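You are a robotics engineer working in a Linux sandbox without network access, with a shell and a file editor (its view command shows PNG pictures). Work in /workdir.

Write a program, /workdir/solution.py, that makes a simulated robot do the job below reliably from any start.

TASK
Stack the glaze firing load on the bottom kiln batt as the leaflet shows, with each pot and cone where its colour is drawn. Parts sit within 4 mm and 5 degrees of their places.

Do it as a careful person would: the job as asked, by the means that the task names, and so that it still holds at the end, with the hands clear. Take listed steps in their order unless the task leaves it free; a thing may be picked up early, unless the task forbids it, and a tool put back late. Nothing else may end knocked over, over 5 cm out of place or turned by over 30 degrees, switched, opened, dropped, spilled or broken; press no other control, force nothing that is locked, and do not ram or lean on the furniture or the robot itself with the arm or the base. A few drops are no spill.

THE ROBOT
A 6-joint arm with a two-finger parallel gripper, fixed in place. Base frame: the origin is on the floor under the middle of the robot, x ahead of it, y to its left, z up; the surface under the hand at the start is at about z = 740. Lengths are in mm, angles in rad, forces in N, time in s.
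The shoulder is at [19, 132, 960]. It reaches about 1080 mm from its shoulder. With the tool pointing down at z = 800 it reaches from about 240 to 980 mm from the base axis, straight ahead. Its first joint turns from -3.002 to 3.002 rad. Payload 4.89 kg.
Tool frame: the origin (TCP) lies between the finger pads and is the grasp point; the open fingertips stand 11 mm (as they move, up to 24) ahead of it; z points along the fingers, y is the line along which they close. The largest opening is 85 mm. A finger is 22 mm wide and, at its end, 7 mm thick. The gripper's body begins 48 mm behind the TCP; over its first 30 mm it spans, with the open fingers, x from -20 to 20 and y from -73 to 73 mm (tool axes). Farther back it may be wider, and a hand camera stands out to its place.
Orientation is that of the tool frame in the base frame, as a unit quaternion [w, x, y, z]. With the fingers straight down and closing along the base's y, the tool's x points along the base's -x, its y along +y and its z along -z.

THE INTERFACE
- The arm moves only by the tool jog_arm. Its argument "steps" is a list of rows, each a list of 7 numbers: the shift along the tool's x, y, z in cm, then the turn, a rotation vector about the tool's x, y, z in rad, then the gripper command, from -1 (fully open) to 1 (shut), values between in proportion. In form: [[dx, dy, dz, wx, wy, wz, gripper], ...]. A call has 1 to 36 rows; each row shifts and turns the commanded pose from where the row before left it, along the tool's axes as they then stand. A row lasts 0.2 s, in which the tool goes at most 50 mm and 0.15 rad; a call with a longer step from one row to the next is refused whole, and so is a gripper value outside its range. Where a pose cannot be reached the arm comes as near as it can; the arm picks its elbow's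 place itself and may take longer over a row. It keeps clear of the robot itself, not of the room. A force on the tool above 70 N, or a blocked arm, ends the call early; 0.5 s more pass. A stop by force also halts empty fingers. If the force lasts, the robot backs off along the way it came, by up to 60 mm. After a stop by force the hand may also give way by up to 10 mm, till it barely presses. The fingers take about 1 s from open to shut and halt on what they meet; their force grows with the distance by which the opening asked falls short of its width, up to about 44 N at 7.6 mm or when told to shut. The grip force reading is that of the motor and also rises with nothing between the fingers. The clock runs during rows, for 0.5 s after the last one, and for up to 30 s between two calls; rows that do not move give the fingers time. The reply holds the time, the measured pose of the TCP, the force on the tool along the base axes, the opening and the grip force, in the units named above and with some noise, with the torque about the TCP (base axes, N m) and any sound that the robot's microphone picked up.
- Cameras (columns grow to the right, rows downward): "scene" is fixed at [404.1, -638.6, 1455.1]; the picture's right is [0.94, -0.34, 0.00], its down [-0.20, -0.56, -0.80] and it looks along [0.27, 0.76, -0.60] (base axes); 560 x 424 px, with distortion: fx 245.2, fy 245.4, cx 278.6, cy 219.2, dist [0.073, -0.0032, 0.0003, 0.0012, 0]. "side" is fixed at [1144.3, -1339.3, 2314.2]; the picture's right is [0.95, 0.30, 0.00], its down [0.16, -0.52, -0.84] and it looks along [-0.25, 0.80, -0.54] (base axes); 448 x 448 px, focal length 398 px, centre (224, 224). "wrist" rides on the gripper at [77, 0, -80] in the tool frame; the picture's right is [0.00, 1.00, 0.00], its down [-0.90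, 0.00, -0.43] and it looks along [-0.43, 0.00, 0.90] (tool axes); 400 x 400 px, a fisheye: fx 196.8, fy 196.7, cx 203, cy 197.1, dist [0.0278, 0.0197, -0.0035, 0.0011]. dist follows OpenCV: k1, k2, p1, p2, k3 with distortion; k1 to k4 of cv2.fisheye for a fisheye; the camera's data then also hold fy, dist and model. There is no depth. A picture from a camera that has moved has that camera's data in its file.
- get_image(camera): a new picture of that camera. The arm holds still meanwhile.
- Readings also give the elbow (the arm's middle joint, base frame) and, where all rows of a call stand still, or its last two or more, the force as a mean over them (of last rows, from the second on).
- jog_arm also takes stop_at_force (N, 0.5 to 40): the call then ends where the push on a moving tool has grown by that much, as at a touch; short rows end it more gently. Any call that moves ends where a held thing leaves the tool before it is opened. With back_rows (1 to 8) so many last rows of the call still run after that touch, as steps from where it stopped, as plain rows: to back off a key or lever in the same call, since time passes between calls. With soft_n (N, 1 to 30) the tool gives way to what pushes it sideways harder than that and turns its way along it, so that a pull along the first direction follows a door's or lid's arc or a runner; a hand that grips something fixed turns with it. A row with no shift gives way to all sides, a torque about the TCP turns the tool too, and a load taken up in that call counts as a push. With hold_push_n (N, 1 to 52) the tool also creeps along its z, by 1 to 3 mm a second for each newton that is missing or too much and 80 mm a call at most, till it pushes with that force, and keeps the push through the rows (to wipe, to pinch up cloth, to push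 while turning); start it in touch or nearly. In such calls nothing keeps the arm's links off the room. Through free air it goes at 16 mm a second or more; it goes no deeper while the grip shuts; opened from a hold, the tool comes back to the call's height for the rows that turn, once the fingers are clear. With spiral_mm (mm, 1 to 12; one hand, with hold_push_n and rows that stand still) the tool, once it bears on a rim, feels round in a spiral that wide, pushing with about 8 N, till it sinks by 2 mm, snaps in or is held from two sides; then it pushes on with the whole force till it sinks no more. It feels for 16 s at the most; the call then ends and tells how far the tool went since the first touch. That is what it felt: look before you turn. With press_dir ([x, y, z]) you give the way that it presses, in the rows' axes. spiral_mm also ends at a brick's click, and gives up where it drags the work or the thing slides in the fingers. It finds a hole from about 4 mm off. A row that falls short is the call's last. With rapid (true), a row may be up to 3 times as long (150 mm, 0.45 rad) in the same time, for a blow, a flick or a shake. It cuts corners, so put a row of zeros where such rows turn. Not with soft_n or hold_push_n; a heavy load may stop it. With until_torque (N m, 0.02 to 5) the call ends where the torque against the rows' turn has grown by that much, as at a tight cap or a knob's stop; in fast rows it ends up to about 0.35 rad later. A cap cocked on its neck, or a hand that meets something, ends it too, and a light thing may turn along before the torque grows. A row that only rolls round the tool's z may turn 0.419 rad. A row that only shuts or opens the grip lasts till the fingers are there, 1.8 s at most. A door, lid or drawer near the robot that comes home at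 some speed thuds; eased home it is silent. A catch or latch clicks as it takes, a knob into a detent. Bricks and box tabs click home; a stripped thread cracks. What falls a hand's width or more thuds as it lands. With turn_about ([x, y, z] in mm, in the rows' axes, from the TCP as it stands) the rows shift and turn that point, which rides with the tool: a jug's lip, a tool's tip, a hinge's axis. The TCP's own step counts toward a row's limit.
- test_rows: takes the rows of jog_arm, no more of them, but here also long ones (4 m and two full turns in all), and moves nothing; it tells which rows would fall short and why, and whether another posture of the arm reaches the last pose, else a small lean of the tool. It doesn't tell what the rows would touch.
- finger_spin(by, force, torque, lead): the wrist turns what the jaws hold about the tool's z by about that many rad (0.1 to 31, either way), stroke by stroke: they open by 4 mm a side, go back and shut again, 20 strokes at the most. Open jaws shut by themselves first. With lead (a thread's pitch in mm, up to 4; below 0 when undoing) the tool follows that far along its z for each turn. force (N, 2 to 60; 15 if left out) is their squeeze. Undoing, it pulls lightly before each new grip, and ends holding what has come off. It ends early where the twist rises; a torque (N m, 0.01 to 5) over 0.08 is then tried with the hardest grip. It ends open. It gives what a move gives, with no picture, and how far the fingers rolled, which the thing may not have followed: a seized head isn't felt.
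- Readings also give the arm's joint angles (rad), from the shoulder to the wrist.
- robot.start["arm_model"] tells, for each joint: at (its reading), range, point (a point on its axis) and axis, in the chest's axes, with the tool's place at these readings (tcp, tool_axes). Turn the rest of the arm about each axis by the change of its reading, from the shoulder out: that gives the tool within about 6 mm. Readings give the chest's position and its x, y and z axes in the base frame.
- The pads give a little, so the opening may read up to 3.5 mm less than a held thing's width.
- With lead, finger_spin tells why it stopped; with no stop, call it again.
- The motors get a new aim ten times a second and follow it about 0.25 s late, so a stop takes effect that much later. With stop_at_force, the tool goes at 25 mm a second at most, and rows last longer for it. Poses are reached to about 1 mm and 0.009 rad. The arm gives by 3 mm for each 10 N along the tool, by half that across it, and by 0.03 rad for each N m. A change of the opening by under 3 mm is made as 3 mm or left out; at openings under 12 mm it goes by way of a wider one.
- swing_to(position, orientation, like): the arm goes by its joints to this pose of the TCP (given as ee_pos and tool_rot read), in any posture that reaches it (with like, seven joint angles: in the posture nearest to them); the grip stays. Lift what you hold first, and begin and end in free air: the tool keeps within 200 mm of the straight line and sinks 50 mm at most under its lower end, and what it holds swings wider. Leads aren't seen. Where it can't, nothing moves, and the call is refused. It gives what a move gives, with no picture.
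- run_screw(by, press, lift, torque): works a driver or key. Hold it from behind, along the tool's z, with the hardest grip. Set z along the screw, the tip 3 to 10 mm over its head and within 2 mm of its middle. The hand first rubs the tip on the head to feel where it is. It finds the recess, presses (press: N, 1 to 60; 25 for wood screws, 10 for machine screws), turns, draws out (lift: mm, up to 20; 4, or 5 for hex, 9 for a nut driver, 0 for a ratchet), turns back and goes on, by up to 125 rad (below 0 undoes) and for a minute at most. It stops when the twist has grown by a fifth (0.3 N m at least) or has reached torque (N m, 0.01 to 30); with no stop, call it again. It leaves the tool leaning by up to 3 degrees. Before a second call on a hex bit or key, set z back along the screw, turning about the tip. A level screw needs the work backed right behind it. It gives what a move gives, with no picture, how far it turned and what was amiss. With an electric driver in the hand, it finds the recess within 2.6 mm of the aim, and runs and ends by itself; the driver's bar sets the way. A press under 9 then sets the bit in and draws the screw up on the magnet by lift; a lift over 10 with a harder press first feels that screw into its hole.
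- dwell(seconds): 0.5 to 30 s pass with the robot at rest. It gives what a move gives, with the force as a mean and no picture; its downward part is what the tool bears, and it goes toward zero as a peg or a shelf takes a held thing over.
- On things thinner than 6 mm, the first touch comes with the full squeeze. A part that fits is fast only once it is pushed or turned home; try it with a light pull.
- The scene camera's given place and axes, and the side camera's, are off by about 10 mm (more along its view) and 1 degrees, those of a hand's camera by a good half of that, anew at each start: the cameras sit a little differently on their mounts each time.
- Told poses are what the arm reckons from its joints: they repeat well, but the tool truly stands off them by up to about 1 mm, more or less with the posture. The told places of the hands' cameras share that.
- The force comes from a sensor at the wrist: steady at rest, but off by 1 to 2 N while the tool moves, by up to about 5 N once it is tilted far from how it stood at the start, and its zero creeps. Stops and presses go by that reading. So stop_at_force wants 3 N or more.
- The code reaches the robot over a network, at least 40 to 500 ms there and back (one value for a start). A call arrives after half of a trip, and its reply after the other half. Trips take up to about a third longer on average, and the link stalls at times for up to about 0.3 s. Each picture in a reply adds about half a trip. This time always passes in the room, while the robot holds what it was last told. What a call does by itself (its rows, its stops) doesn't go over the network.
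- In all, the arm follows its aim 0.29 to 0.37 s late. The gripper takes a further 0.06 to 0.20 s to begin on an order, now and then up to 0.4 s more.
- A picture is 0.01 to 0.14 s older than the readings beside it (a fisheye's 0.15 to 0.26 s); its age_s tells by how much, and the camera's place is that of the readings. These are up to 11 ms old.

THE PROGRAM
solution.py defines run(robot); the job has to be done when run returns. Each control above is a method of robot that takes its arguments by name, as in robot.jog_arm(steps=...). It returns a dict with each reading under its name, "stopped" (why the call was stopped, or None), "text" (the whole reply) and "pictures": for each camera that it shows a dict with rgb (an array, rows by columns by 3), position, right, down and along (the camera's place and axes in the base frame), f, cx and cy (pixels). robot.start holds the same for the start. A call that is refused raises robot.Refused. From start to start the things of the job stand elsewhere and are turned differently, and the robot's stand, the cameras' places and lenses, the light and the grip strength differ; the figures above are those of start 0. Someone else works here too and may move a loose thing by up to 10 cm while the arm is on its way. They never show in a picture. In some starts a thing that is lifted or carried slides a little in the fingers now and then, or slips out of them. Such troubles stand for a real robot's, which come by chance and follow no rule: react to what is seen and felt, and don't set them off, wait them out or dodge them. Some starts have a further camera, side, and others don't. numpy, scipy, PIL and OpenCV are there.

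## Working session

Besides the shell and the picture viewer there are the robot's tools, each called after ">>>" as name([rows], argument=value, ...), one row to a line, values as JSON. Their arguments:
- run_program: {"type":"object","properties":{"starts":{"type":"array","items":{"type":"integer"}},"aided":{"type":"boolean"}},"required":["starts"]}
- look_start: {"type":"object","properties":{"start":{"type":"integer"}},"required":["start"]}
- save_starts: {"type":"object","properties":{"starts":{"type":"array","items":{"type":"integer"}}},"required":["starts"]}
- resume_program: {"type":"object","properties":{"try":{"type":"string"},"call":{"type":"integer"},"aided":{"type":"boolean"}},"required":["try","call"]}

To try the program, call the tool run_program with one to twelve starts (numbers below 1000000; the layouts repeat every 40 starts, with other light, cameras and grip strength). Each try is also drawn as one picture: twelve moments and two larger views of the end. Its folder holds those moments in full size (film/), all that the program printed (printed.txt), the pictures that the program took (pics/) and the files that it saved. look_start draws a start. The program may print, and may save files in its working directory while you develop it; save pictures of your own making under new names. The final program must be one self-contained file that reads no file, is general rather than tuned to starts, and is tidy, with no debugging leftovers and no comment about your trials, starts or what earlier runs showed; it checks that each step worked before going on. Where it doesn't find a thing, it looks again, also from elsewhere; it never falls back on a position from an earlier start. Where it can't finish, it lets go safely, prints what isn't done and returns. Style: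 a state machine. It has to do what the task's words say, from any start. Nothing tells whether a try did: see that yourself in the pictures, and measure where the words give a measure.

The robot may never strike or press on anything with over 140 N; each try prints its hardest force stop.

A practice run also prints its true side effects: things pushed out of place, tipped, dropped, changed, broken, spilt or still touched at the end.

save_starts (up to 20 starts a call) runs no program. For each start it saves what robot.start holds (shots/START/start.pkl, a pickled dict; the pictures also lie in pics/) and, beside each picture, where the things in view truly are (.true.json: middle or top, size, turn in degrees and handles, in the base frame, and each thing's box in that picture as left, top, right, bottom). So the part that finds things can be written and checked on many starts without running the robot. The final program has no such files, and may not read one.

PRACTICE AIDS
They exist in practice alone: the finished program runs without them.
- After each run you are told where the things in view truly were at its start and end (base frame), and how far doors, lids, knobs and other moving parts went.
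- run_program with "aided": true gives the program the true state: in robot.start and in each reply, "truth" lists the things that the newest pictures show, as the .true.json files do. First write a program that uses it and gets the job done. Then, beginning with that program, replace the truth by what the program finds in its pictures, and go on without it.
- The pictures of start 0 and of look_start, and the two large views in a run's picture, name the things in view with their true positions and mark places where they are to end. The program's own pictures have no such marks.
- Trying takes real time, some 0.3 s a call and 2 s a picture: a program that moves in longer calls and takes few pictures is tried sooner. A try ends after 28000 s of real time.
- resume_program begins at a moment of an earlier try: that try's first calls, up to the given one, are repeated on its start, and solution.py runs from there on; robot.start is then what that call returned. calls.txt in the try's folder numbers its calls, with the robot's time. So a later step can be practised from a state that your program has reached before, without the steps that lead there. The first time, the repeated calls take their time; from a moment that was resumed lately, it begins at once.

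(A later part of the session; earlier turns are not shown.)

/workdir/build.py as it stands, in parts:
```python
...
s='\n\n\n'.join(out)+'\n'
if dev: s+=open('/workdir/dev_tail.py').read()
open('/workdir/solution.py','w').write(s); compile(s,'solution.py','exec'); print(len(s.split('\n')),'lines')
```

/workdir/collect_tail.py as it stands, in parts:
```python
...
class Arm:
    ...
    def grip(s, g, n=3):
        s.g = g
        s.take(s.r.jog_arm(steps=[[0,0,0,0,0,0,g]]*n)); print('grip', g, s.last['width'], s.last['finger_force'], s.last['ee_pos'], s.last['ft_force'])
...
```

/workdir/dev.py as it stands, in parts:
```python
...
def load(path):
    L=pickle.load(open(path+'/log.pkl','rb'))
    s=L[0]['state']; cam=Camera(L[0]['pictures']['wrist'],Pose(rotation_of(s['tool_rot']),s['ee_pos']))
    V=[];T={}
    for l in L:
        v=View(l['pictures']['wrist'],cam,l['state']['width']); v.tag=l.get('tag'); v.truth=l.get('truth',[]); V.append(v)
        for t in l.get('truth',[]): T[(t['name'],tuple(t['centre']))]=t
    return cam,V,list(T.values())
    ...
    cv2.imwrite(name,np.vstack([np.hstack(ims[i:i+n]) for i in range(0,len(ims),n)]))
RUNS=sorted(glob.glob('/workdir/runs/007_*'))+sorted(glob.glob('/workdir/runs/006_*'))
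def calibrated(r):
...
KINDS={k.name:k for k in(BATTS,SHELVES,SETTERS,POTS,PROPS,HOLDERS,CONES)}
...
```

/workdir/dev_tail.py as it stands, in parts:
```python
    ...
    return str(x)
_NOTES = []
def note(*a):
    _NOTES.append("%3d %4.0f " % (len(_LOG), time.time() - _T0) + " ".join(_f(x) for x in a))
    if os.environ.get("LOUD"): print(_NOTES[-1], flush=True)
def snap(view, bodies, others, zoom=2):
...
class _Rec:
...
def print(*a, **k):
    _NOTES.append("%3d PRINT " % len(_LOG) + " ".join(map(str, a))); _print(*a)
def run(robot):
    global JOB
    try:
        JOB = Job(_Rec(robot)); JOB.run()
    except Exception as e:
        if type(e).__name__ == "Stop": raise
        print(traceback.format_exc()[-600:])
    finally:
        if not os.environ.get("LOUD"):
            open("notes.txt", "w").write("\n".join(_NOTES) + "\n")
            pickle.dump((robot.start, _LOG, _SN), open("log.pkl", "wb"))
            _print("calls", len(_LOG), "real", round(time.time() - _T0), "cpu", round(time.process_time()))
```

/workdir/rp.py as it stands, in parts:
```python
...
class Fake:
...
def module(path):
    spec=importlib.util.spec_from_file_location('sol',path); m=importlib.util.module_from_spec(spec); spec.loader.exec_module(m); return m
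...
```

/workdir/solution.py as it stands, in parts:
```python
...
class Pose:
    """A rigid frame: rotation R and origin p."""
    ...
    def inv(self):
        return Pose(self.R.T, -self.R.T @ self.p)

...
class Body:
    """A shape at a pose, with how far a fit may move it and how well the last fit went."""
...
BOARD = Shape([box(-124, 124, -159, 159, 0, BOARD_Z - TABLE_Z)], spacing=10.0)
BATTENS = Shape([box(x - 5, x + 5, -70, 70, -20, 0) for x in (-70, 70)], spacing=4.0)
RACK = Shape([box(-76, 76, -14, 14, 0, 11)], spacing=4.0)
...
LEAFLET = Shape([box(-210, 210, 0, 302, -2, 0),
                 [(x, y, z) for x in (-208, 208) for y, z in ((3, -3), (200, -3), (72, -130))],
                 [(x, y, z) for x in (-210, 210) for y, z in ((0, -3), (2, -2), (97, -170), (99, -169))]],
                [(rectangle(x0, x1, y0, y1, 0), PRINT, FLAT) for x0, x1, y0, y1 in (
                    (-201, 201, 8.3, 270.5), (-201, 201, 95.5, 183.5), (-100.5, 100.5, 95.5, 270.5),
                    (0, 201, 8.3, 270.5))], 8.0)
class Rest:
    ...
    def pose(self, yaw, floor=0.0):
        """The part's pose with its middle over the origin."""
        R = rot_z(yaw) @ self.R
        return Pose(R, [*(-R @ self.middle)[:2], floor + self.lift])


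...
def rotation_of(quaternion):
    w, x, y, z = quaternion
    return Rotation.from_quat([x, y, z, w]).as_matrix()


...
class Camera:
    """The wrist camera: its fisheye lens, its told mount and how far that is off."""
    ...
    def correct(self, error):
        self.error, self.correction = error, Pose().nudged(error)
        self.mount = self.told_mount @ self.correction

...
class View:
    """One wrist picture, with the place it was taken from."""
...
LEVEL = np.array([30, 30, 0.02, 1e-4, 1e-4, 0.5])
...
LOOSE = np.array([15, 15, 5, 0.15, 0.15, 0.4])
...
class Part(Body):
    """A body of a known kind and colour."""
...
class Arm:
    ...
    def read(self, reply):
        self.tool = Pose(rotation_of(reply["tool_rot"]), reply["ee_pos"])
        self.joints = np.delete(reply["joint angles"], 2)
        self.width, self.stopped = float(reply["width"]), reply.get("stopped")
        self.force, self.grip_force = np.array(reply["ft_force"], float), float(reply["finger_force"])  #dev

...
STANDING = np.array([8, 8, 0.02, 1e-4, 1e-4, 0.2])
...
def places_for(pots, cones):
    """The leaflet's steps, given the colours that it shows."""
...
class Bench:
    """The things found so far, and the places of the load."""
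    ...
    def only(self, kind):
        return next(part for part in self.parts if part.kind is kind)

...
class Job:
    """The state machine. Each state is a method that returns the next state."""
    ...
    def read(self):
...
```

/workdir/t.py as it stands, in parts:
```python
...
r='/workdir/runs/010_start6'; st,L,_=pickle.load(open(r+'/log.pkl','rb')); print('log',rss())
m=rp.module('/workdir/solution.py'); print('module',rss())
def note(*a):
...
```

```bash
cd /workdir && export OMP_NUM_THREADS=1 OPENBLAS_NUM_THREADS=1; python - <<'E'
s=open('dev_tail.py').read()
s=s.replace('''    if os.environ.get("LOUD"): print(_NOTES''','''    if a[0] == "==" and JOB.bench: _STATES.append((len(_LOG), a[1], _state(JOB)))
    if os.environ.get("LOUD"): print(_NOTES''')
s=s.replace('''_NOTES = []
''','''_NOTES = []; _STATES = []
def _state(job):
    b, m, c = job.bench, job.move, job.arm.camera; P = lambda p: p and (p.R, p.p)
    return dict(parts=[(p.kind.name, p.colour, P(p.pose), p.held, next((i for i, q in enumerate(b.places) if q.part is p), None), bool(m and m.part is p), p.give is STANDING) for p in b.parts],
                leaflet=P(b.leaflet.pose), boards=[P(x.pose) for x in b.boards], fixtures=[(x.shape is RACK, P(x.pose)) for x in b.fixtures],
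                mount=P(c.told_mount), error=c.error, cast=c.cast, move=m and dict(goal=P(m.goal), hold=P(m.hold), tool=P(m.tool), sort=m.grip.sort, place=m.place and b.places.index(m.place)))
''')
s=s.replace('pickle.dump((robot.start, _LOG, _SN), open("log.pkl", "wb"))','pickle.dump((robot.start, _LOG, _SN), open("log.pkl", "wb")); pickle.dump(_STATES, open("states.pkl", "wb"))')
open('dev_tail.py','w').write(s)
E
cat > mkstates.py <<'E'
import sys,pickle,rp,re
tail=open('/workdir/dev_tail.py').read(); code=tail[tail.index('def _state(job)'):tail.index('def note(')]
for name in sys.argv[1:]:
    r='/workdir/runs/'+name; st,L,_=pickle.load(open(r+'/log.pkl','rb')); m=rp.module(r+'/solution.py'); exec(code,vars(m)); S=[]
    def note(*a):
        if a[0]=='==' and job.bench: S.append((len(m._LOG),a[1],m._state(job)))
    m.note=note; m.snap=lambda *a,**k:None; m.print=lambda *a:None
    job=m.Job(m._Rec(rp.Fake(st,L,10**9)))
    try: job.run()
    except rp.Stop: pass
    pickle.dump(S,open(r+'/states.pkl','wb')); print(name,len(m._LOG),len(L),flush=True)
E
cat >> dev.py <<'E'
from functools import lru_cache
@lru_cache(None)
def rundata(name):
    r='/workdir/runs/'+name; st,L,_=pickle.load(open(r+'/log.pkl','rb')); return st,L,pickle.load(open(r+'/states.pkl','rb'))
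def bench_at(name,call,state=None):
    st,L,S=rundata(name); c,n,D=[s for s in S if s[0]<=call and state in(None,s[1])][-1]
    B=Bench([],Body(LEAFLET,Pose(*D['leaflet']),LEVEL,'white')); B.places=places_for(['blue','yellow','teal','pink','green'],['red','white','grey']); B.mine=None
    B.boards=[Body(BOARD,Pose(*p),LEVEL,'board') for p in D['boards']]; B.fixtures=[Body(RACK if r else BATTENS,Pose(*p)) for r,p in D['fixtures']]
    for k,col,p,held,i,mine,standing in D['parts']:
        q=Part(KINDS[k],col,Pose(*p),STANDING if standing else LOOSE); q.held=held; B.parts.append(q)
        if i is not None: B.places[i].part=q
        if mine: B.mine=q
    for pl in B.places:
        if pl.part: pl.seat=B.only(pl.base).pose.inv()@pl.part.pose
    cam=Camera(st['pictures']['wrist'],Pose(rotation_of(st['tool_rot']),st['ee_pos'])); cam.told_mount=Pose(*D['mount']); cam.correct(D['error']); cam.calibrated=True; cam.cast=D['cast']
    B.cam,B.name,B.D=cam,name,D
    return B
def views_at(B,a,b):
    L=rundata(B.name)[1]; V=[]
    for i in range(a,b+1):
        if L[i-1][0]=='get_image':
            w=next(L[j][2]['width'] for j in range(i-2,-1,-1) if L[j][0]!='get_image'); v=View(L[i-1][2]['pictures']['wrist'],B.cam,w); v.call=i; v.truth=L[i-1][2].get('truth',[]); V.append(v)
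    return V
def true_at(name,call,what):
    return [(t['name'],t['centre'],t['yaw'],t['tilt']) for t in rundata(name)[1][call-1][2].get('truth',[]) if what in t['name']]
E
(python mkstates.py 011_start21 011_start18 011_start13 011_start27 > /tmp/m1.txt 2>&1 &) ; (python mkstates.py 011_start26 011_start22 011_start9 011_start4 > /tmp/m2.txt 2>&1 &) ; grep -v "review\|track\|recheck\|found\|candid\|==\|outline" runs/011_start22/notes.txt | awk '$1>=130' | cut -c1-190 | awk '{$2=""; print}' | head -120
```

```text
131  locate [-0.21 -0.28 -0.00] 0.62 0.88 127 (0.99)
134  gripped <-0.8 -0.2 0.1 y-0.0 t0.5> [0.40 -0.30 0.40] 26.10 31.60
138  in hand True [-0.84 0.29 -0.08] 1.14 0.65 75 26.10
140  in hand True [0.05 -0.02 -0.02] 0.20 0.55 75 26.10
144  probe 0 True [-0.18 -0.56 0.39] [0.20 0.60 0.50]
147  check <0.2 -0.5 0.0 y-175.3 t0.0> 0.63 128
147  plan step 4: white prop at [88.0, -58.0] on the batt <540.2 -254.9 740.0 y106.3 t0.0> 0.86 ((0 0.28) 0.00) [-0.80 0.50 1.85 2.11 1.44 -2.67]
149  locate [0.09 0.01 -0.00] 0.78 0.99 126 (0.99)
152  gripped <-1.1 -0.7 -0.1 y-0.3 t0.1> [-0.20 1.10 1.00] 26.10 31.80
156  in hand True [-0.24 0.16 -0.04] 0.74 0.70 74 26.10
158  in hand True [-0.05 0.05 -0.00] 0.05 0.68 73 26.10
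160  probe 0 True [-0.30 -0.13 0.40] [-0.20 0.60 0.60]
163  check <-0.1 -0.4 0.0 y-134.5 t0.0> 0.72 126
163  plan step 4: white prop at [0.0, 58.0] on the batt <617.4 -401.5 753.3 y-48.3 t89.0> 1.60 ((1 0.42) 0.00) [-1.24 0.91 1.51 1.72 0.58 0.78]
166  locate [-1.52 -1.69 -0.33] 0.71 0.96 110 (0.97)
169  gripped <-0.2 0.8 0.4 y0.2 t0.4> [1.90 -2.60 3.70] 25.50 32.50
173  in hand True [0.43 0.07 0.11] -0.62 0.67 77 25.50
175  in hand True [0.01 -0.03 0.07] -0.35 0.66 77 25.50
176  probe 0 True [0.24 -0.16 0.78] [1.30 -0.70 1.70]
179  check <-0.3 0.0 -0.0 y-116.8 t0.0> 0.66 125
185  plan step 5: white shelf at [0.0, 0.0] on the batt <737.2 299.3 769.0 y88.7 t0.0> 0.42 ((0 0.00 1.57) 0.00) [0.23 0.81 1.37 2.18 1.57 -2.88]
187  locate [-0.01 -0.13 0.01] 0.90 0.93 410 (0.96 0.99 0.99 0.93)
190  gripped <-0.2 0.9 0.4 y-0.2 t0.4> [-0.80 -0.50 2.10] 29.60 19.20
194  in hand True [-0.19 0.09 -0.27] -0.40 0.83 273 29.60
196  in hand True [0.01 0.01 -0.06] -0.03 0.84 273 29.60
197  probe 0 True [-0.08 0.26 0.75] [0.30 0.20 -2.00]
200  check <-1.2 -0.0 0.0 y-0.0 t0.0> 0.77 377
200  plan step 6: green pot at [66.0, 36.0] on the shelf <742.5 -191.2 749.0 y69.9 t0.0> 0.64 ((0 0.00) 0.00) [-0.46 0.73 1.49 2.22 1.57 -1.42]
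202  locate [-0.06 -0.17 0.00] 0.75 0.97 101 (0.98 0.97)
205  gripped <0.3 0.3 -0.6 y-0.2 t0.3> [0.60 0.20 0.40] 45.50 25.90
209  in hand True [0.18 0.25 -0.07] -0.16 0.65 84 45.50
211  touch True [0.08 0.29 0.64] [0.40 0.30 1.40]
214  check <-1.0 -0.7 0.0 y177.8 t0.0> 0.70 101
214  plan step 6: pink pot at [-66.0, 36.0] on the shelf <747.9 -260.4 749.0 y86.7 t0.0> 0.66 ((0 0.00) 0.00) [-0.55 0.78 1.39 2.17 1.57 1.35]
216  locate [-0.15 -0.25 -0.00] 0.72 0.92 101 (0.94)
219  gripped <0.5 -0.5 1.3 y0.2 t0.5> [0.00 0.10 0.30] 44.70 19.70
223  in hand True [0.01 0.18 -0.13] 0.07 0.72 85 44.70
225  touch True [-0.59 -0.61 0.88] [0.30 0.40 0.90]
228  check <0.6 -1.0 0.0 y-157.7 t0.0> 0.66 102
228  plan step 7: terracotta holder at [0.0, -48.0] on the shelf <927.2 211.0 749.0 y91.6 t0.0> 1.63 ((0 -0.28 3.14) 0.00) [0.00 1.18 0.67 1.85 1.29 1.54]
230  locate [0.52 -0.52 0.00] 0.73 0.86 160 (0.86 0.99 0.98 0.93)
233  gripped <0.7 0.2 -0.5 y-0.3 t0.3> [-0.20 0.20 1.20] 28.10 32.60
237  in hand True [-0.26 0.16 -0.09] -0.85 0.67 130 28.10
239  touch True [0.07 -0.26 0.58] [-0.10 0.00 1.00]
242  check <0.1 0.2 0.0 y-179.8 t0.0> 0.69 160
242  plan step 8: white cone at [0.0, 0.0] on the holder <850.5 236.8 749.0 y-33.9 t0.0> 2.20 ((0 0.00 1.05) 0.00) [0.13 0.99 1.00 1.99 1.57 -0.33]
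244  locate [2.04 0.41 0.00] 0.79 0.96 55 (0.98 0.97)
247  gripped <-0.7 0.1 -0.2 y-0.3 t0.3> [-0.10 0.50 0.50] 13.60 32.30
251  in hand True [0.29 0.28 -0.01] 0.16 0.67 27 13.60
253  in hand True [-0.17 -0.01 -0.02] 0.08 0.74 27 13.60
255  probe 0 True [0.27 0.31 10.22] [-0.20 -0.40 0.70]
258  in hand True [-0.06 0.00 -0.01] 0.12 0.74 27 13.60
259  probe 1 True [0.25 -0.07 0.31] [0.20 0.20 1.10]
262  check <-0.3 0.7 0.0 y3.0 t0.0> 0.60 79
262  plan step 8: red cone at [-36.0, 0.0] on the holder <853.2 356.6 749.0 y92.1 t0.0> 2.19 ((0 0.14 5.24) 0.00) [0.26 1.03 0.97 2.13 1.53 -0.30]
264  locate [1.91 0.59 0.00] 0.75 0.99 79 (1.00 0.97)
267  gripped <-0.5 -0.0 -0.2 y0.1 t0.1> [0.20 0.40 0.40] 13.60 32.90
271  in hand True [0.21 0.42 -0.00] 0.08 0.62 29 13.60
273  in hand True [0.02 -0.11 -0.00] 0.03 0.71 29 13.60
274  probe 0 True [0.25 0.09 0.28] [0.50 0.10 1.10]
277  check <-0.1 1.1 -0.0 y121.4 t0.0> 0.79 79
277  plan step 8: grey cone at [36.0, 0.0] on the holder <851.7 296.8 749.0 y88.3 t0.0> 2.22 ((0 0.14 4.19) 0.00) [0.23 1.00 1.02 2.12 1.67 0.78]
279  locate [2.54 -1.17 0.00] 0.75 0.92 79 (0.95)
282  gripped <-0.2 -0.0 -0.1 y-0.1 t0.1> [0.10 -0.20 0.70] 13.60 32.60
286  in hand True [0.81 -0.03 -0.00] 0.07 0.78 34 13.60
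288  in hand True [-0.27 0.02 -0.02] 0.11 0.68 34 13.60
292  probe 0 True [0.34 -0.82 9.94] [-0.20 0.00 -0.40]
295  in hand True [0.19 -0.16 -0.00] 0.04 0.62 35 13.60
299  probe 1 True [-0.40 -0.13 10.08] [0.00 -0.30 0.30]
302  in hand True [-0.33 -0.18 -0.00] -0.02 0.67 35 13.60
306  probe 2 True [1.81 -0.01 12.32] [0.30 0.00 0.80]
309  probe 3 True [0.41 0.89 12.32] [0.20 -0.10 0.10]
312  probe 4 True [-0.19 1.19 10.32] [0.60 0.00 0.40]
315  probe 5 True [-1.59 0.49 0.42] [0.40 -0.40 0.60]
318  check <0.7 0.0 0.0 y119.0 t0.0> 0.81 79
350  plan aside <693.2 -345.5 749.0 y-28.6 t0.0> 0.78 ((0 0.14 0.00) 0.00)
352  locate [0.12 -1.19 -0.03] 0.87 0.91 79 (0.94 0.87 0.21)
355  gripped <-0.6 -0.1 -0.4 y-0.3 t0.2> [-0.40 0.30 -0.10] 13.60 21.70
359  in hand True [0.16 -0.36 -0.02] 0.39 0.78 38 13.60
361  touch True [0.73 -0.22 1.11] [-0.50 -0.30 0.20]
364  check <-0.8 -0.8 0.0 y-122.9 t0.0> 0.49 79
364  plan aside <742.4 -220.7 749.0 y-17.9 t0.0> 0.63 ((0 0.00 0.00) 0.00)
366  locate [0.00 -0.53 0.01] 0.80 0.90 79 (0.91 0.26)
369  gripped <0.4 0.6 0.1 y-0.2 t0.2> [-0.50 0.30 0.50] 13.60 21.10
373  in hand True [-0.72 -0.29 -0.02] 0.43 0.80 34 13.60
375  touch True [0.39 -0.05 1.05] [-0.10 0.10 0.00]
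378  check <-0.4 -0.6 -0.0 y-121.4 t0.0> 0.82 79
378  plan step 7: terracotta holder at [0.0, -48.0] on the shelf <805.5 55.3 837.4 y124.3 t170.5> inf None None
378  choose: there is no grip for step 7: terracotta holder at [0.0, -48.0] on the shelf
404  plan step 7: terracotta holder at [0.0, -48.0] on the shelf <804.9 17.5 826.5 y85.6 t0.8> 0.94 ((0 0.00 3.14) 0.00) [-0.16 0.73 1.33 2.07 1.56 1.49]
406  locate [0.06 -0.15 0.75] 0.70 0.82 169 (0.82)
409  gripped <0.3 -0.1 0.2 y-0.2 t0.2> [-0.50 0.70 0.00] 28.10 32.40
413  in hand False [-1.59 -0.05 1.86] -2.43 0.60 139 28.10
415  touch True [0.74 -0.44 0.81] [-0.80 -0.10 0.80]
418  check <-0.0 0.5 0.0 y179.9 t0.0> 0.70 169
418  plan step 8: grey cone at [36.0, 0.0] on the holder <742.5 -220.3 749.0 y-137.6 t0.0> 2.18 ((0 0.00 3.14) 0.00) [-0.50 0.76 1.47 2.23 1.57 -1.24]
420  locate [1.25 1.24 -0.00] 0.86 0.92 79 (0.99 0.93)
423  gripped <0.2 0.2 0.9 y0.2 t0.3> [-0.20 0.60 0.20] 13.60 32.50
427  in hand True [0.90 0.37 -0.00] 0.18 0.61 26 13.60
429  in hand True [0.28 0.03 -0.01] 0.10 0.59 26 13.60
431  probe 0 True [-0.40 0.31 0.58] [-0.10 0.10 0.20]
434  check <-2.1 -0.3 0.0 y-0.2 t0.0> 0.74 79
434  plan step 8: white cone at [0.0, 0.0] on the holder <693.7 -345.5 749.0 y-146.6 t0.0> 2.35 ((0 0.00 0.00) 0.00) [-0.68 0.76 1.45 2.22 1.57 1.87]
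436  locate [-1.06 -0.49 0.00] 0.56 0.92 79 (0.99)
439  gripped <-0.4 -0.1 0.3 y0.1 t0.4> [-0.80 0.30 0.10] 13.60 22.00
443  in hand True [0.92 0.13 0.00] 0.12 0.72 26 13.60
445  in hand True [-0.10 -0.30 -0.03] 0.22 0.62 30 13.60
447  probe 0 True [-0.16 0.71 10.59] [-0.20 -0.20 0.10]
450  in hand True [-0.25 0.00 -0.04] 0.47 0.64 32 13.60
452  probe 1 True [-0.92 -0.07 0.89] [-0.20 0.30 0.60]
455  check <1.1 0.1 0.0 y-4.2 t0.0> 0.83 79
455  plan step 8: white cone at [0.0, 0.0] on the holder <804.7 12.7 829.5 y-99.8 t0.0> 2.39 ((1 0.00 0.00) 0.00) [-0.16 0.71 1.31 2.01 1.57 1.58]
457  locate [-0.21 -0.03 -0.00] 0.74 0.93 79 (0.91)
460  gripped <-0.7 -0.3 0.7 y0.4 t0.1> [-0.50 0.10 0.40] 13.60 33.10
464  in hand True [0.60 -0.08 -0.01] 0.21 0.67 34 13.60
466  in hand True [0.00 0.04 -0.01] 0.02 0.66 34 13.60
467  probe 0 True [-0.54 -0.77 -0.08] [0.10 -0.30 0.30]
470  check <1.1 -0.1 -0.0 y-2.1 t0.0> 0.80 79
550  plan step 8: red cone at [-36.0, 0.0] on the holder <799.0 43.8 840.8 y97.1 t101.5> inf None None
550  choose: there is no grip for step 8: red cone at [-36.0, 0.0] on the holder
```

```bash
cd /workdir && awk '$1>=318 && $1<=350' runs/011_start22/notes.txt | cut -c1-230 | awk '{$2=""; print}' | head -50; python snaps.py 011_start22 318 318; ls runs/011_start22/pics | wc -l; cat snaps.py
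```

```text
318  track holder <-1.7 -0.4 0.0 y-1.3 t0.0> 0.70 140
318  check <0.7 0.0 0.0 y119.0 t0.0> 0.81 79
318  == CHOOSE
318  == INSPECT
324  track batt <-0.2 0.3 -0.0 y0.0 t0.0> 0.78 197
324  review step 5: white shelf at [0.0, 0.0] on the batt <-0.9 -0.5 0.1 y-0.0 t0.0> 0.74 1155
324  review step 6: pink pot at [-66.0, 36.0] on the shelf <0.7 -1.1 0.0 y-1.0 t0.0> 0.64 341
324  review step 6: green pot at [66.0, 36.0] on the shelf <-1.1 -0.8 0.0 y-1.6 t0.0> 0.70 347
324  review step 7: terracotta holder at [0.0, -48.0] on the shelf <-3.5 -1.6 0.0 y0.3 t0.0> 0.69 502
324  == SEEK
330  track batt <0.2 -0.2 -0.0 y-0.0 t0.0> 0.75 203
330  review step 5: white shelf at [0.0, 0.0] on the batt <-1.1 -0.7 0.1 y-0.0 t0.0> 0.72 1208
330  review step 6: pink pot at [-66.0, 36.0] on the shelf <0.8 -1.3 0.0 y1.3 t0.0> 0.64 362
330  review step 6: green pot at [66.0, 36.0] on the shelf <-1.1 -1.0 0.0 y-2.7 t0.0> 0.70 349
330  recheck terracotta holder <805.1 16.7 825.8 y-94.7 t0.5> 0.54 506
330  recheck red cone <806.9 53.7 832.1 y-100.7 t0.8> 0.63 214
330  recheck white cone <804.9 17.9 831.2 y-95.2 t0.4> 0.66 235
330  found white cone <804.9 17.9 831.2 y-95.2 t0.4> 0.66 False
330  recheck grey cone <801.9 -17.9 831.1 y-94.7 t0.5> 0.61 235
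330  found grey cone <801.9 -17.9 831.1 y-94.7 t0.5> 0.61 False
330  candidates terracotta holder (<805.1 16.7 825.8 y85.3 t0.4> 0.70 0.78) (<805.1 16.8 841.8 y85.2 t179.8> 0.71 0.75) (<803.2 -5.6 841.9 y85.0 t179.7> 0.48 0.55) (<807.5 41.7 841.4 y84.9 t179.4> 0.44 0.53) (<792.3 18.5 838.2
330  candidates red cone (<806.9 53.8 832.0 y19.3 t0.8> 0.65 0.96) (<806.9 53.7 832.1 y-100.7 t0.8> 0.65 0.96)
330  == SURVEY
350  candidates terracotta holder (<1057.7 -131.1 830.5 y171.9 t3.6> 0.61 0.47) (<1077.0 -133.8 844.8 y171.8 t179.4> 0.70 0.53) (<1063.6 -129.8 835.4 y-8.1 t90.2> 0.84 0.60) (<803.8 18.6 822.2 y-93.6 t7.5> 0.58 0.92) (<806.3 1
350  found terracotta holder <805.5 55.3 837.4 y124.3 t170.5> 0.32 False
350  candidates red cone
350  candidates red cone
350  == CHOOSE
350  plan aside <693.2 -345.5 749.0 y-28.6 t0.0> 0.78 ((0 0.14 0.00) 0.00)
350  == LOCATE
366
import sys,pickle,cv2,numpy as np,glob
r=glob.glob('/workdir/runs/'+sys.argv[1])[0]
_,L,S=pickle.load(open(r+'/log.pkl','rb'))
S={n:b for n,b in S}
crop=None; n=3; names=[]
for a in sys.argv[2:]:
    if a.startswith('c'): crop=list(map(int,a[1:].split(',')))
    elif a.startswith('n'): n=int(a[1:])
    else: names.append(int(a))
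ims=[]
for k in names:
    if 's%03d'%k in S: im=cv2.imdecode(S['s%03d'%k],1)
    else: im=cv2.resize(np.asarray(L[k-1][2]['pictures']['wrist']['rgb'])[:,:,::-1].astype(np.uint8),None,fx=2,fy=2,interpolation=cv2.INTER_CUBIC)
    if crop: im=im[2*crop[1]:2*crop[3],2*crop[0]:2*crop[2]].copy()
    cv2.putText(im,str(k),(5,20),0,.7,(255,255,0),2); ims.append(im)
while len(ims)%n: ims.append(ims[0]*0)
cv2.imwrite('v/a.png',np.vstack([np.hstack(ims[i:i+n]) for i in range(0,len(ims),n)]))
```

```bash
cd /workdir && n() { grep -v "track\|candid\|== [CLP]\|outline\|recheck" runs/$1/notes.txt | awk -v a=$2 -v b=$3 '$1>=a && $1<=b' | cut -c1-170 | awk '{if($2!="PRINT")$2=""; print}' | sed 's/plan step/P/; s/ on the [a-z]*//'; }; declare -f n > n.sh; n 011_start13 250 520 | grep -v "found\|review" | head -130
```

```text
253  in hand True [-0.17 0.31 0.01] -0.11 0.66 90 45.50
255  touch True [0.35 -0.55 0.87] [-0.90 -0.60 0.20]
258  check <0.2 0.9 0.0 y14.1 t0.0> 0.70 112
258  P 7: terracotta holder at [0.0, -48.0] <498.8 -95.8 748.6 y67.3 t9.5> 1.25 ((0 0.00 0.00) 0.00) [-0.43 0.36 2.33 2.76 1.72 -1.61]
260  locate [0.11 0.61 0.17] 0.83 0.92 179 (0.91 0.93 0.87)
263  gripped <0.0 -0.1 -0.9 y-0.3 t0.1> [-0.20 -0.80 0.20] 28.10 29.20
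267  in hand True [0.56 0.30 0.13] -0.36 0.67 135 28.10
269  touch True [0.18 0.55 0.84] [-0.90 -0.40 0.10]
272  check <-0.8 1.4 0.0 y-179.9 t0.0> 0.77 169
272  P 8: white cone at [0.0, 0.0] <598.5 -158.9 749.0 y31.3 t0.0> 2.18 ((0 0.00 5.24) 0.00) [-0.52 0.49 1.97 2.46 1.57 -0.02]
274  locate [1.47 -0.47 0.00] 0.75 0.91 55 (0.89 0.98)
277  gripped <-0.2 0.7 -0.2 y-0.2 t0.3> [-1.10 -0.10 -0.20] 13.60 23.20
281  in hand True [0.73 0.51 -0.00] 0.32 0.55 24 13.60
283  in hand True [0.38 -0.01 -0.00] 0.15 0.66 24 13.60
288  probe 0 True [0.12 0.33 0.32] [-0.80 0.10 0.00]
291  check <-0.2 1.3 -0.0 y122.3 t0.0> 0.77 55
291  P 8: grey cone at [36.0, 0.0] <600.8 -218.7 749.0 y29.9 t0.0> 2.22 ((0 0.14 4.19) 0.00) [-0.56 0.52 1.96 2.55 1.69 1.01]
293  locate [-0.16 -1.17 0.00] 0.43 0.98 55 (0.98 0.98)
296  gripped <-0.1 0.0 0.7 y0.3 t0.2> [-0.30 -0.30 0.60] 14.80 23.00
300  in hand False [-0.13 -0.47 -1.72] 1.21 0.71 38 14.80
302  in hand True [-0.02 0.08 0.00] -0.06 0.64 35 14.80
306  probe 0 True [0.74 -0.76 2.52] [-0.30 0.10 0.70]
309  in hand True [-0.00 -0.09 0.01] -0.06 0.63 36 14.80
311  probe 1 True [0.65 0.60 2.80] [-0.50 0.10 0.50]
314  in hand True [0.18 0.02 -0.00] 0.06 0.57 36 14.80
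319  probe 2 True [1.19 0.73 2.70] [-0.40 -0.50 0.90]
324  probe 3 True [1.19 1.93 2.60] [-0.40 -0.40 1.10]
327  probe 4 True [0.29 0.93 2.60] [-0.50 -0.40 0.60]
332  probe 5 True [-0.81 0.83 2.70] [-0.20 -0.10 0.80]
335  probe 6 True [-0.01 -0.47 2.60] [-0.20 -0.30 0.10]
340  probe 7 True [1.59 -0.37 2.40] [-0.50 -0.10 0.60]
343  check <3.4 0.7 0.0 y110.1 t0.0> 0.67 55
343  P 8: grey cone at [36.0, 0.0] <605.0 21.4 829.5 y22.5 t0.0> 2.36 ((1 0.00 4.19) 0.00) [-0.21 0.30 1.97 2.27 1.57 1.49]
345  locate [-0.04 2.82 -0.00] 0.72 0.95 78 (0.90)
348  gripped <0.1 0.6 1.2 y0.1 t0.3> [-0.90 -0.20 -0.30] 13.60 24.00
352  in hand True [-0.70 0.38 -0.00] -0.03 0.70 34 13.60
354  in hand True [0.41 0.18 0.00] 0.01 0.49 33 13.60
356  probe 0 True [-0.26 -0.03 0.14] [-0.80 -0.30 0.30]
359  check <0.7 -0.3 0.0 y115.3 t0.0> 0.72 79
359  P 8: grey cone at [36.0, 0.0] <604.8 24.4 829.5 y28.1 t0.0> 2.35 ((1 0.00 4.19) 0.00) [-0.20 0.30 1.97 2.27 1.57 1.40]
361  locate [-0.39 0.06 0.00] 0.64 0.97 79 (0.96)
364  gripped <-0.5 -0.2 0.4 y-0.2 t0.3> [-1.00 -0.20 0.10] 14.50 20.70
368  in hand True [-1.51 0.42 -0.02] -0.16 0.66 36 13.60
370  in hand False [-0.06 0.07 -1.09] 2.28 0.65 34 13.60
372  probe 0 True [0.35 -0.62 1.32] [-0.40 0.10 -0.10]
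375  check <1.6 0.0 0.0 y113.6 t0.0> 0.82 79
375  P 8: grey cone at [36.0, 0.0] <605.2 23.6 829.5 y26.7 t0.0> 2.35 ((1 0.00 4.19) 0.00) [-0.21 0.30 1.97 2.27 1.57 1.42]
377  locate [-0.27 0.39 0.00] 0.60 0.97 79 (0.96)
380  gripped <0.4 0.3 0.1 y0.2 t0.1> [-0.50 -0.10 -0.20] 13.60 33.20
384  in hand True [-0.51 0.36 0.00] -0.07 0.71 33 13.60
386  in hand True [0.33 0.19 0.00] 0.02 0.56 35 13.60
389  probe 0 True [0.63 -0.22 0.26] [-0.30 -0.10 0.70]
392  check <1.1 0.2 0.0 y114.1 t0.0> 0.69 79
392  P 8: grey cone at [36.0, 0.0] <607.2 24.5 829.5 y28.5 t0.0> 2.35 ((1 0.00 4.19) 0.00) [-0.20 0.30 1.96 2.26 1.57 1.39]
394  locate [-0.18 0.97 0.00] 0.63 0.97 78 (0.96)
397  gripped <0.1 0.0 0.3 y0.2 t0.4> [-0.50 -0.30 -0.10] 13.60 23.90
401  in hand True [-1.44 0.24 -0.01] -0.23 0.71 37 13.60
403  in hand True [0.37 0.17 0.00] -0.02 0.44 37 13.60
405  probe 0 True [0.38 0.08 -0.32] [-0.50 -0.30 0.40]
408  check <0.8 -0.0 0.0 y115.4 t0.0> 0.70 79
408  P 8: grey cone at [36.0, 0.0] <607.8 25.8 829.5 y30.6 t0.0> 2.35 ((1 0.00 4.19) 0.00) [-0.20 0.31 1.96 2.26 1.57 1.36]
410  locate [0.04 -0.84 0.00] 0.60 0.96 79 (0.96)
413  gripped <-0.3 0.2 0.3 y0.2 t0.3> [-0.40 -0.60 -0.10] 14.80 25.30
417  in hand True [-1.19 -0.12 -0.02] 0.22 0.51 41 14.50
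419  in hand True [-0.40 0.17 -0.02] 0.10 0.54 36 14.50
420  probe 0 True [0.09 -0.48 -0.16] [0.00 -0.50 -0.30]
423  check <0.4 0.4 -0.0 y126.6 t0.0> 0.70 78
423  P 8: grey cone at [36.0, 0.0] <608.6 27.5 829.5 y42.2 t0.0> 2.35 ((1 0.00 4.19) 0.00) [-0.20 0.31 1.96 2.26 1.57 1.16]
425  locate [0.73 -0.77 -0.00] 0.72 0.98 79 (0.98)
428  gripped <-0.1 0.2 0.3 y0.2 t0.3> [-0.40 -0.40 0.30] 14.50 24.10
432  in hand True [-1.74 0.37 -0.00] -0.22 0.68 33 13.60
434  in hand True [0.10 0.14 0.00] -0.00 0.48 33 13.60
435  probe 0 True [0.13 -0.27 -0.37] [-0.40 -0.10 0.10]
438  check <0.6 -0.3 0.0 y115.2 t0.0> 0.73 79
438  P 8: grey cone at [36.0, 0.0] <609.1 27.9 829.5 y31.4 t0.0> 2.35 ((1 0.00 4.19) 0.00) [-0.20 0.31 1.95 2.26 1.57 1.35]
440  locate [-0.17 -0.04 0.00] 0.61 0.97 79 (0.97)
443  gripped <-0.2 0.3 0.3 y0.1 t0.3> [-0.30 -0.20 0.20] 14.50 22.30
447  in hand True [-0.76 0.40 -0.01] -0.07 0.75 36 13.60
449  in hand True [0.21 0.10 -0.00] 0.00 0.49 34 13.60
451  probe 0 True [-0.33 -0.15 -0.31] [-0.40 -0.20 0.10]
454  check <0.7 -0.3 0.0 y114.0 t0.0> 0.75 79
454  P 8: grey cone at [36.0, 0.0] <609.8 28.3 829.5 y30.8 t0.0> 2.35 ((1 0.00 4.19) 0.00) [-0.20 0.31 1.95 2.26 1.57 1.36]
456  locate [-0.27 -0.17 0.00] 0.59 0.97 79 (0.97)
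459  gripped <0.7 0.2 0.4 y0.1 t0.3> [-0.80 -0.10 -0.30] 14.50 22.00
463  in hand True [-1.01 -0.01 -0.01] 0.16 0.48 41 14.50
465  in hand True [-0.83 0.20 -0.03] 0.31 0.53 34 14.50
467  probe 0 True [0.53 -0.11 11.18] [-0.70 -0.10 -0.70]
470  in hand False [-0.03 0.26 -1.22] 5.01 0.72 36 13.60
473  probe 1 True [0.25 -0.64 1.35] [0.00 -0.30 0.40]
476  check <2.0 -0.3 0.0 y112.9 t0.0> 0.85 79
476  P 8: grey cone at [36.0, 0.0] <610.1 27.4 829.5 y30.0 t0.0> 2.34 ((1 0.00 4.19) 0.00) [-0.20 0.31 1.95 2.26 1.57 1.37]
478  locate [0.10 0.02 0.00] 0.62 0.96 79 (0.96)
481  gripped <-0.3 0.3 0.2 y0.1 t0.3> [-0.50 -0.20 0.10] 14.50 21.10
485  in hand True [-1.42 -0.19 -0.04] 0.38 0.52 43 14.50
487  in hand True [-0.67 0.20 -0.03] 0.31 0.56 39 14.50
488  probe 0 True [0.85 -0.56 -0.22] [-0.90 -0.60 0.10]
491  check <0.6 0.5 0.0 y120.3 t0.0> 0.64 78
491  P 8: red cone at [-36.0, 0.0] <603.0 -278.7 749.0 y-90.6 t0.0> 2.16 ((0 0.14 1.05) 0.00) [-0.70 0.54 1.95 2.62 1.55 -0.17]
493  locate [1.62 -0.64 -0.00] 0.81 0.98 55 (0.97)
496  gripped <0.1 -0.0 -0.5 y0.3 t0.5> [-0.30 -0.40 -0.30] 13.60 23.00
500  in hand True [0.55 0.51 0.00] 0.12 0.59 28 13.60
502  in hand True [0.12 0.08 -0.00] 0.01 0.53 28 13.60
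503  probe 0 True [-0.51 0.52 0.47] [-0.10 -0.40 0.20]
506  check <-0.1 1.4 -0.0 y3.9 t0.0> 0.80 55
506  == INSPECT
512  == SEEK
518  == SURVEY
```

```bash
cd /workdir; ls; wc -l src/*.py; cat /tmp/m1.txt /tmp/m2.txt; ls runs; free -m
```

```text
ba0.py
base.py
build.py
cal0.npy
calls.py
cam.py
collect_run.py
collect_tail.py
colours.pkl
colours2.pkl
dev.py
dev_tail.py
ed.py
lay.py
leaf0.pkl
mkset.py
mkstates.py
n.sh
pics
rp.py
runs
shots
snaps.py
solution.py
src
src_009
start0
stats.py
t.py
t_feas.py
t_hand.py
t_model.py
t_search.py
v
   150 src/a_geo.py
   135 src/b_shape.py
    81 src/c_parts.py
   179 src/d_view.py
   126 src/f_fit.py
   365 src/g_search.py
   261 src/h_plan.py
    72 src/i_arm.py
   285 src/j_bench.py
   470 src/k_job.py
  2124 total
002_start1
004_start0
005_start0
006_start44
006_start45
006_start53
006_start58
007_start0
007_start112
007_start82
007_start84
007_start85
007_start89
007_start95
007_start98
008_start0
009_start0
009_start1
009_start2
009_start3
009_start5
009_start6
010_start13
010_start18
010_start21
010_start22
010_start26
010_start27
010_start29
010_start3
010_start4
010_start5
010_start6
010_start9
011_start13
011_start18
011_start21
011_start22
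011_start26
011_start27
011_start4
011_start9
               total        used        free      shared  buff/cache   available
Mem:            3984         759        2787          13         666        3225
Swap:              0           0           0
```

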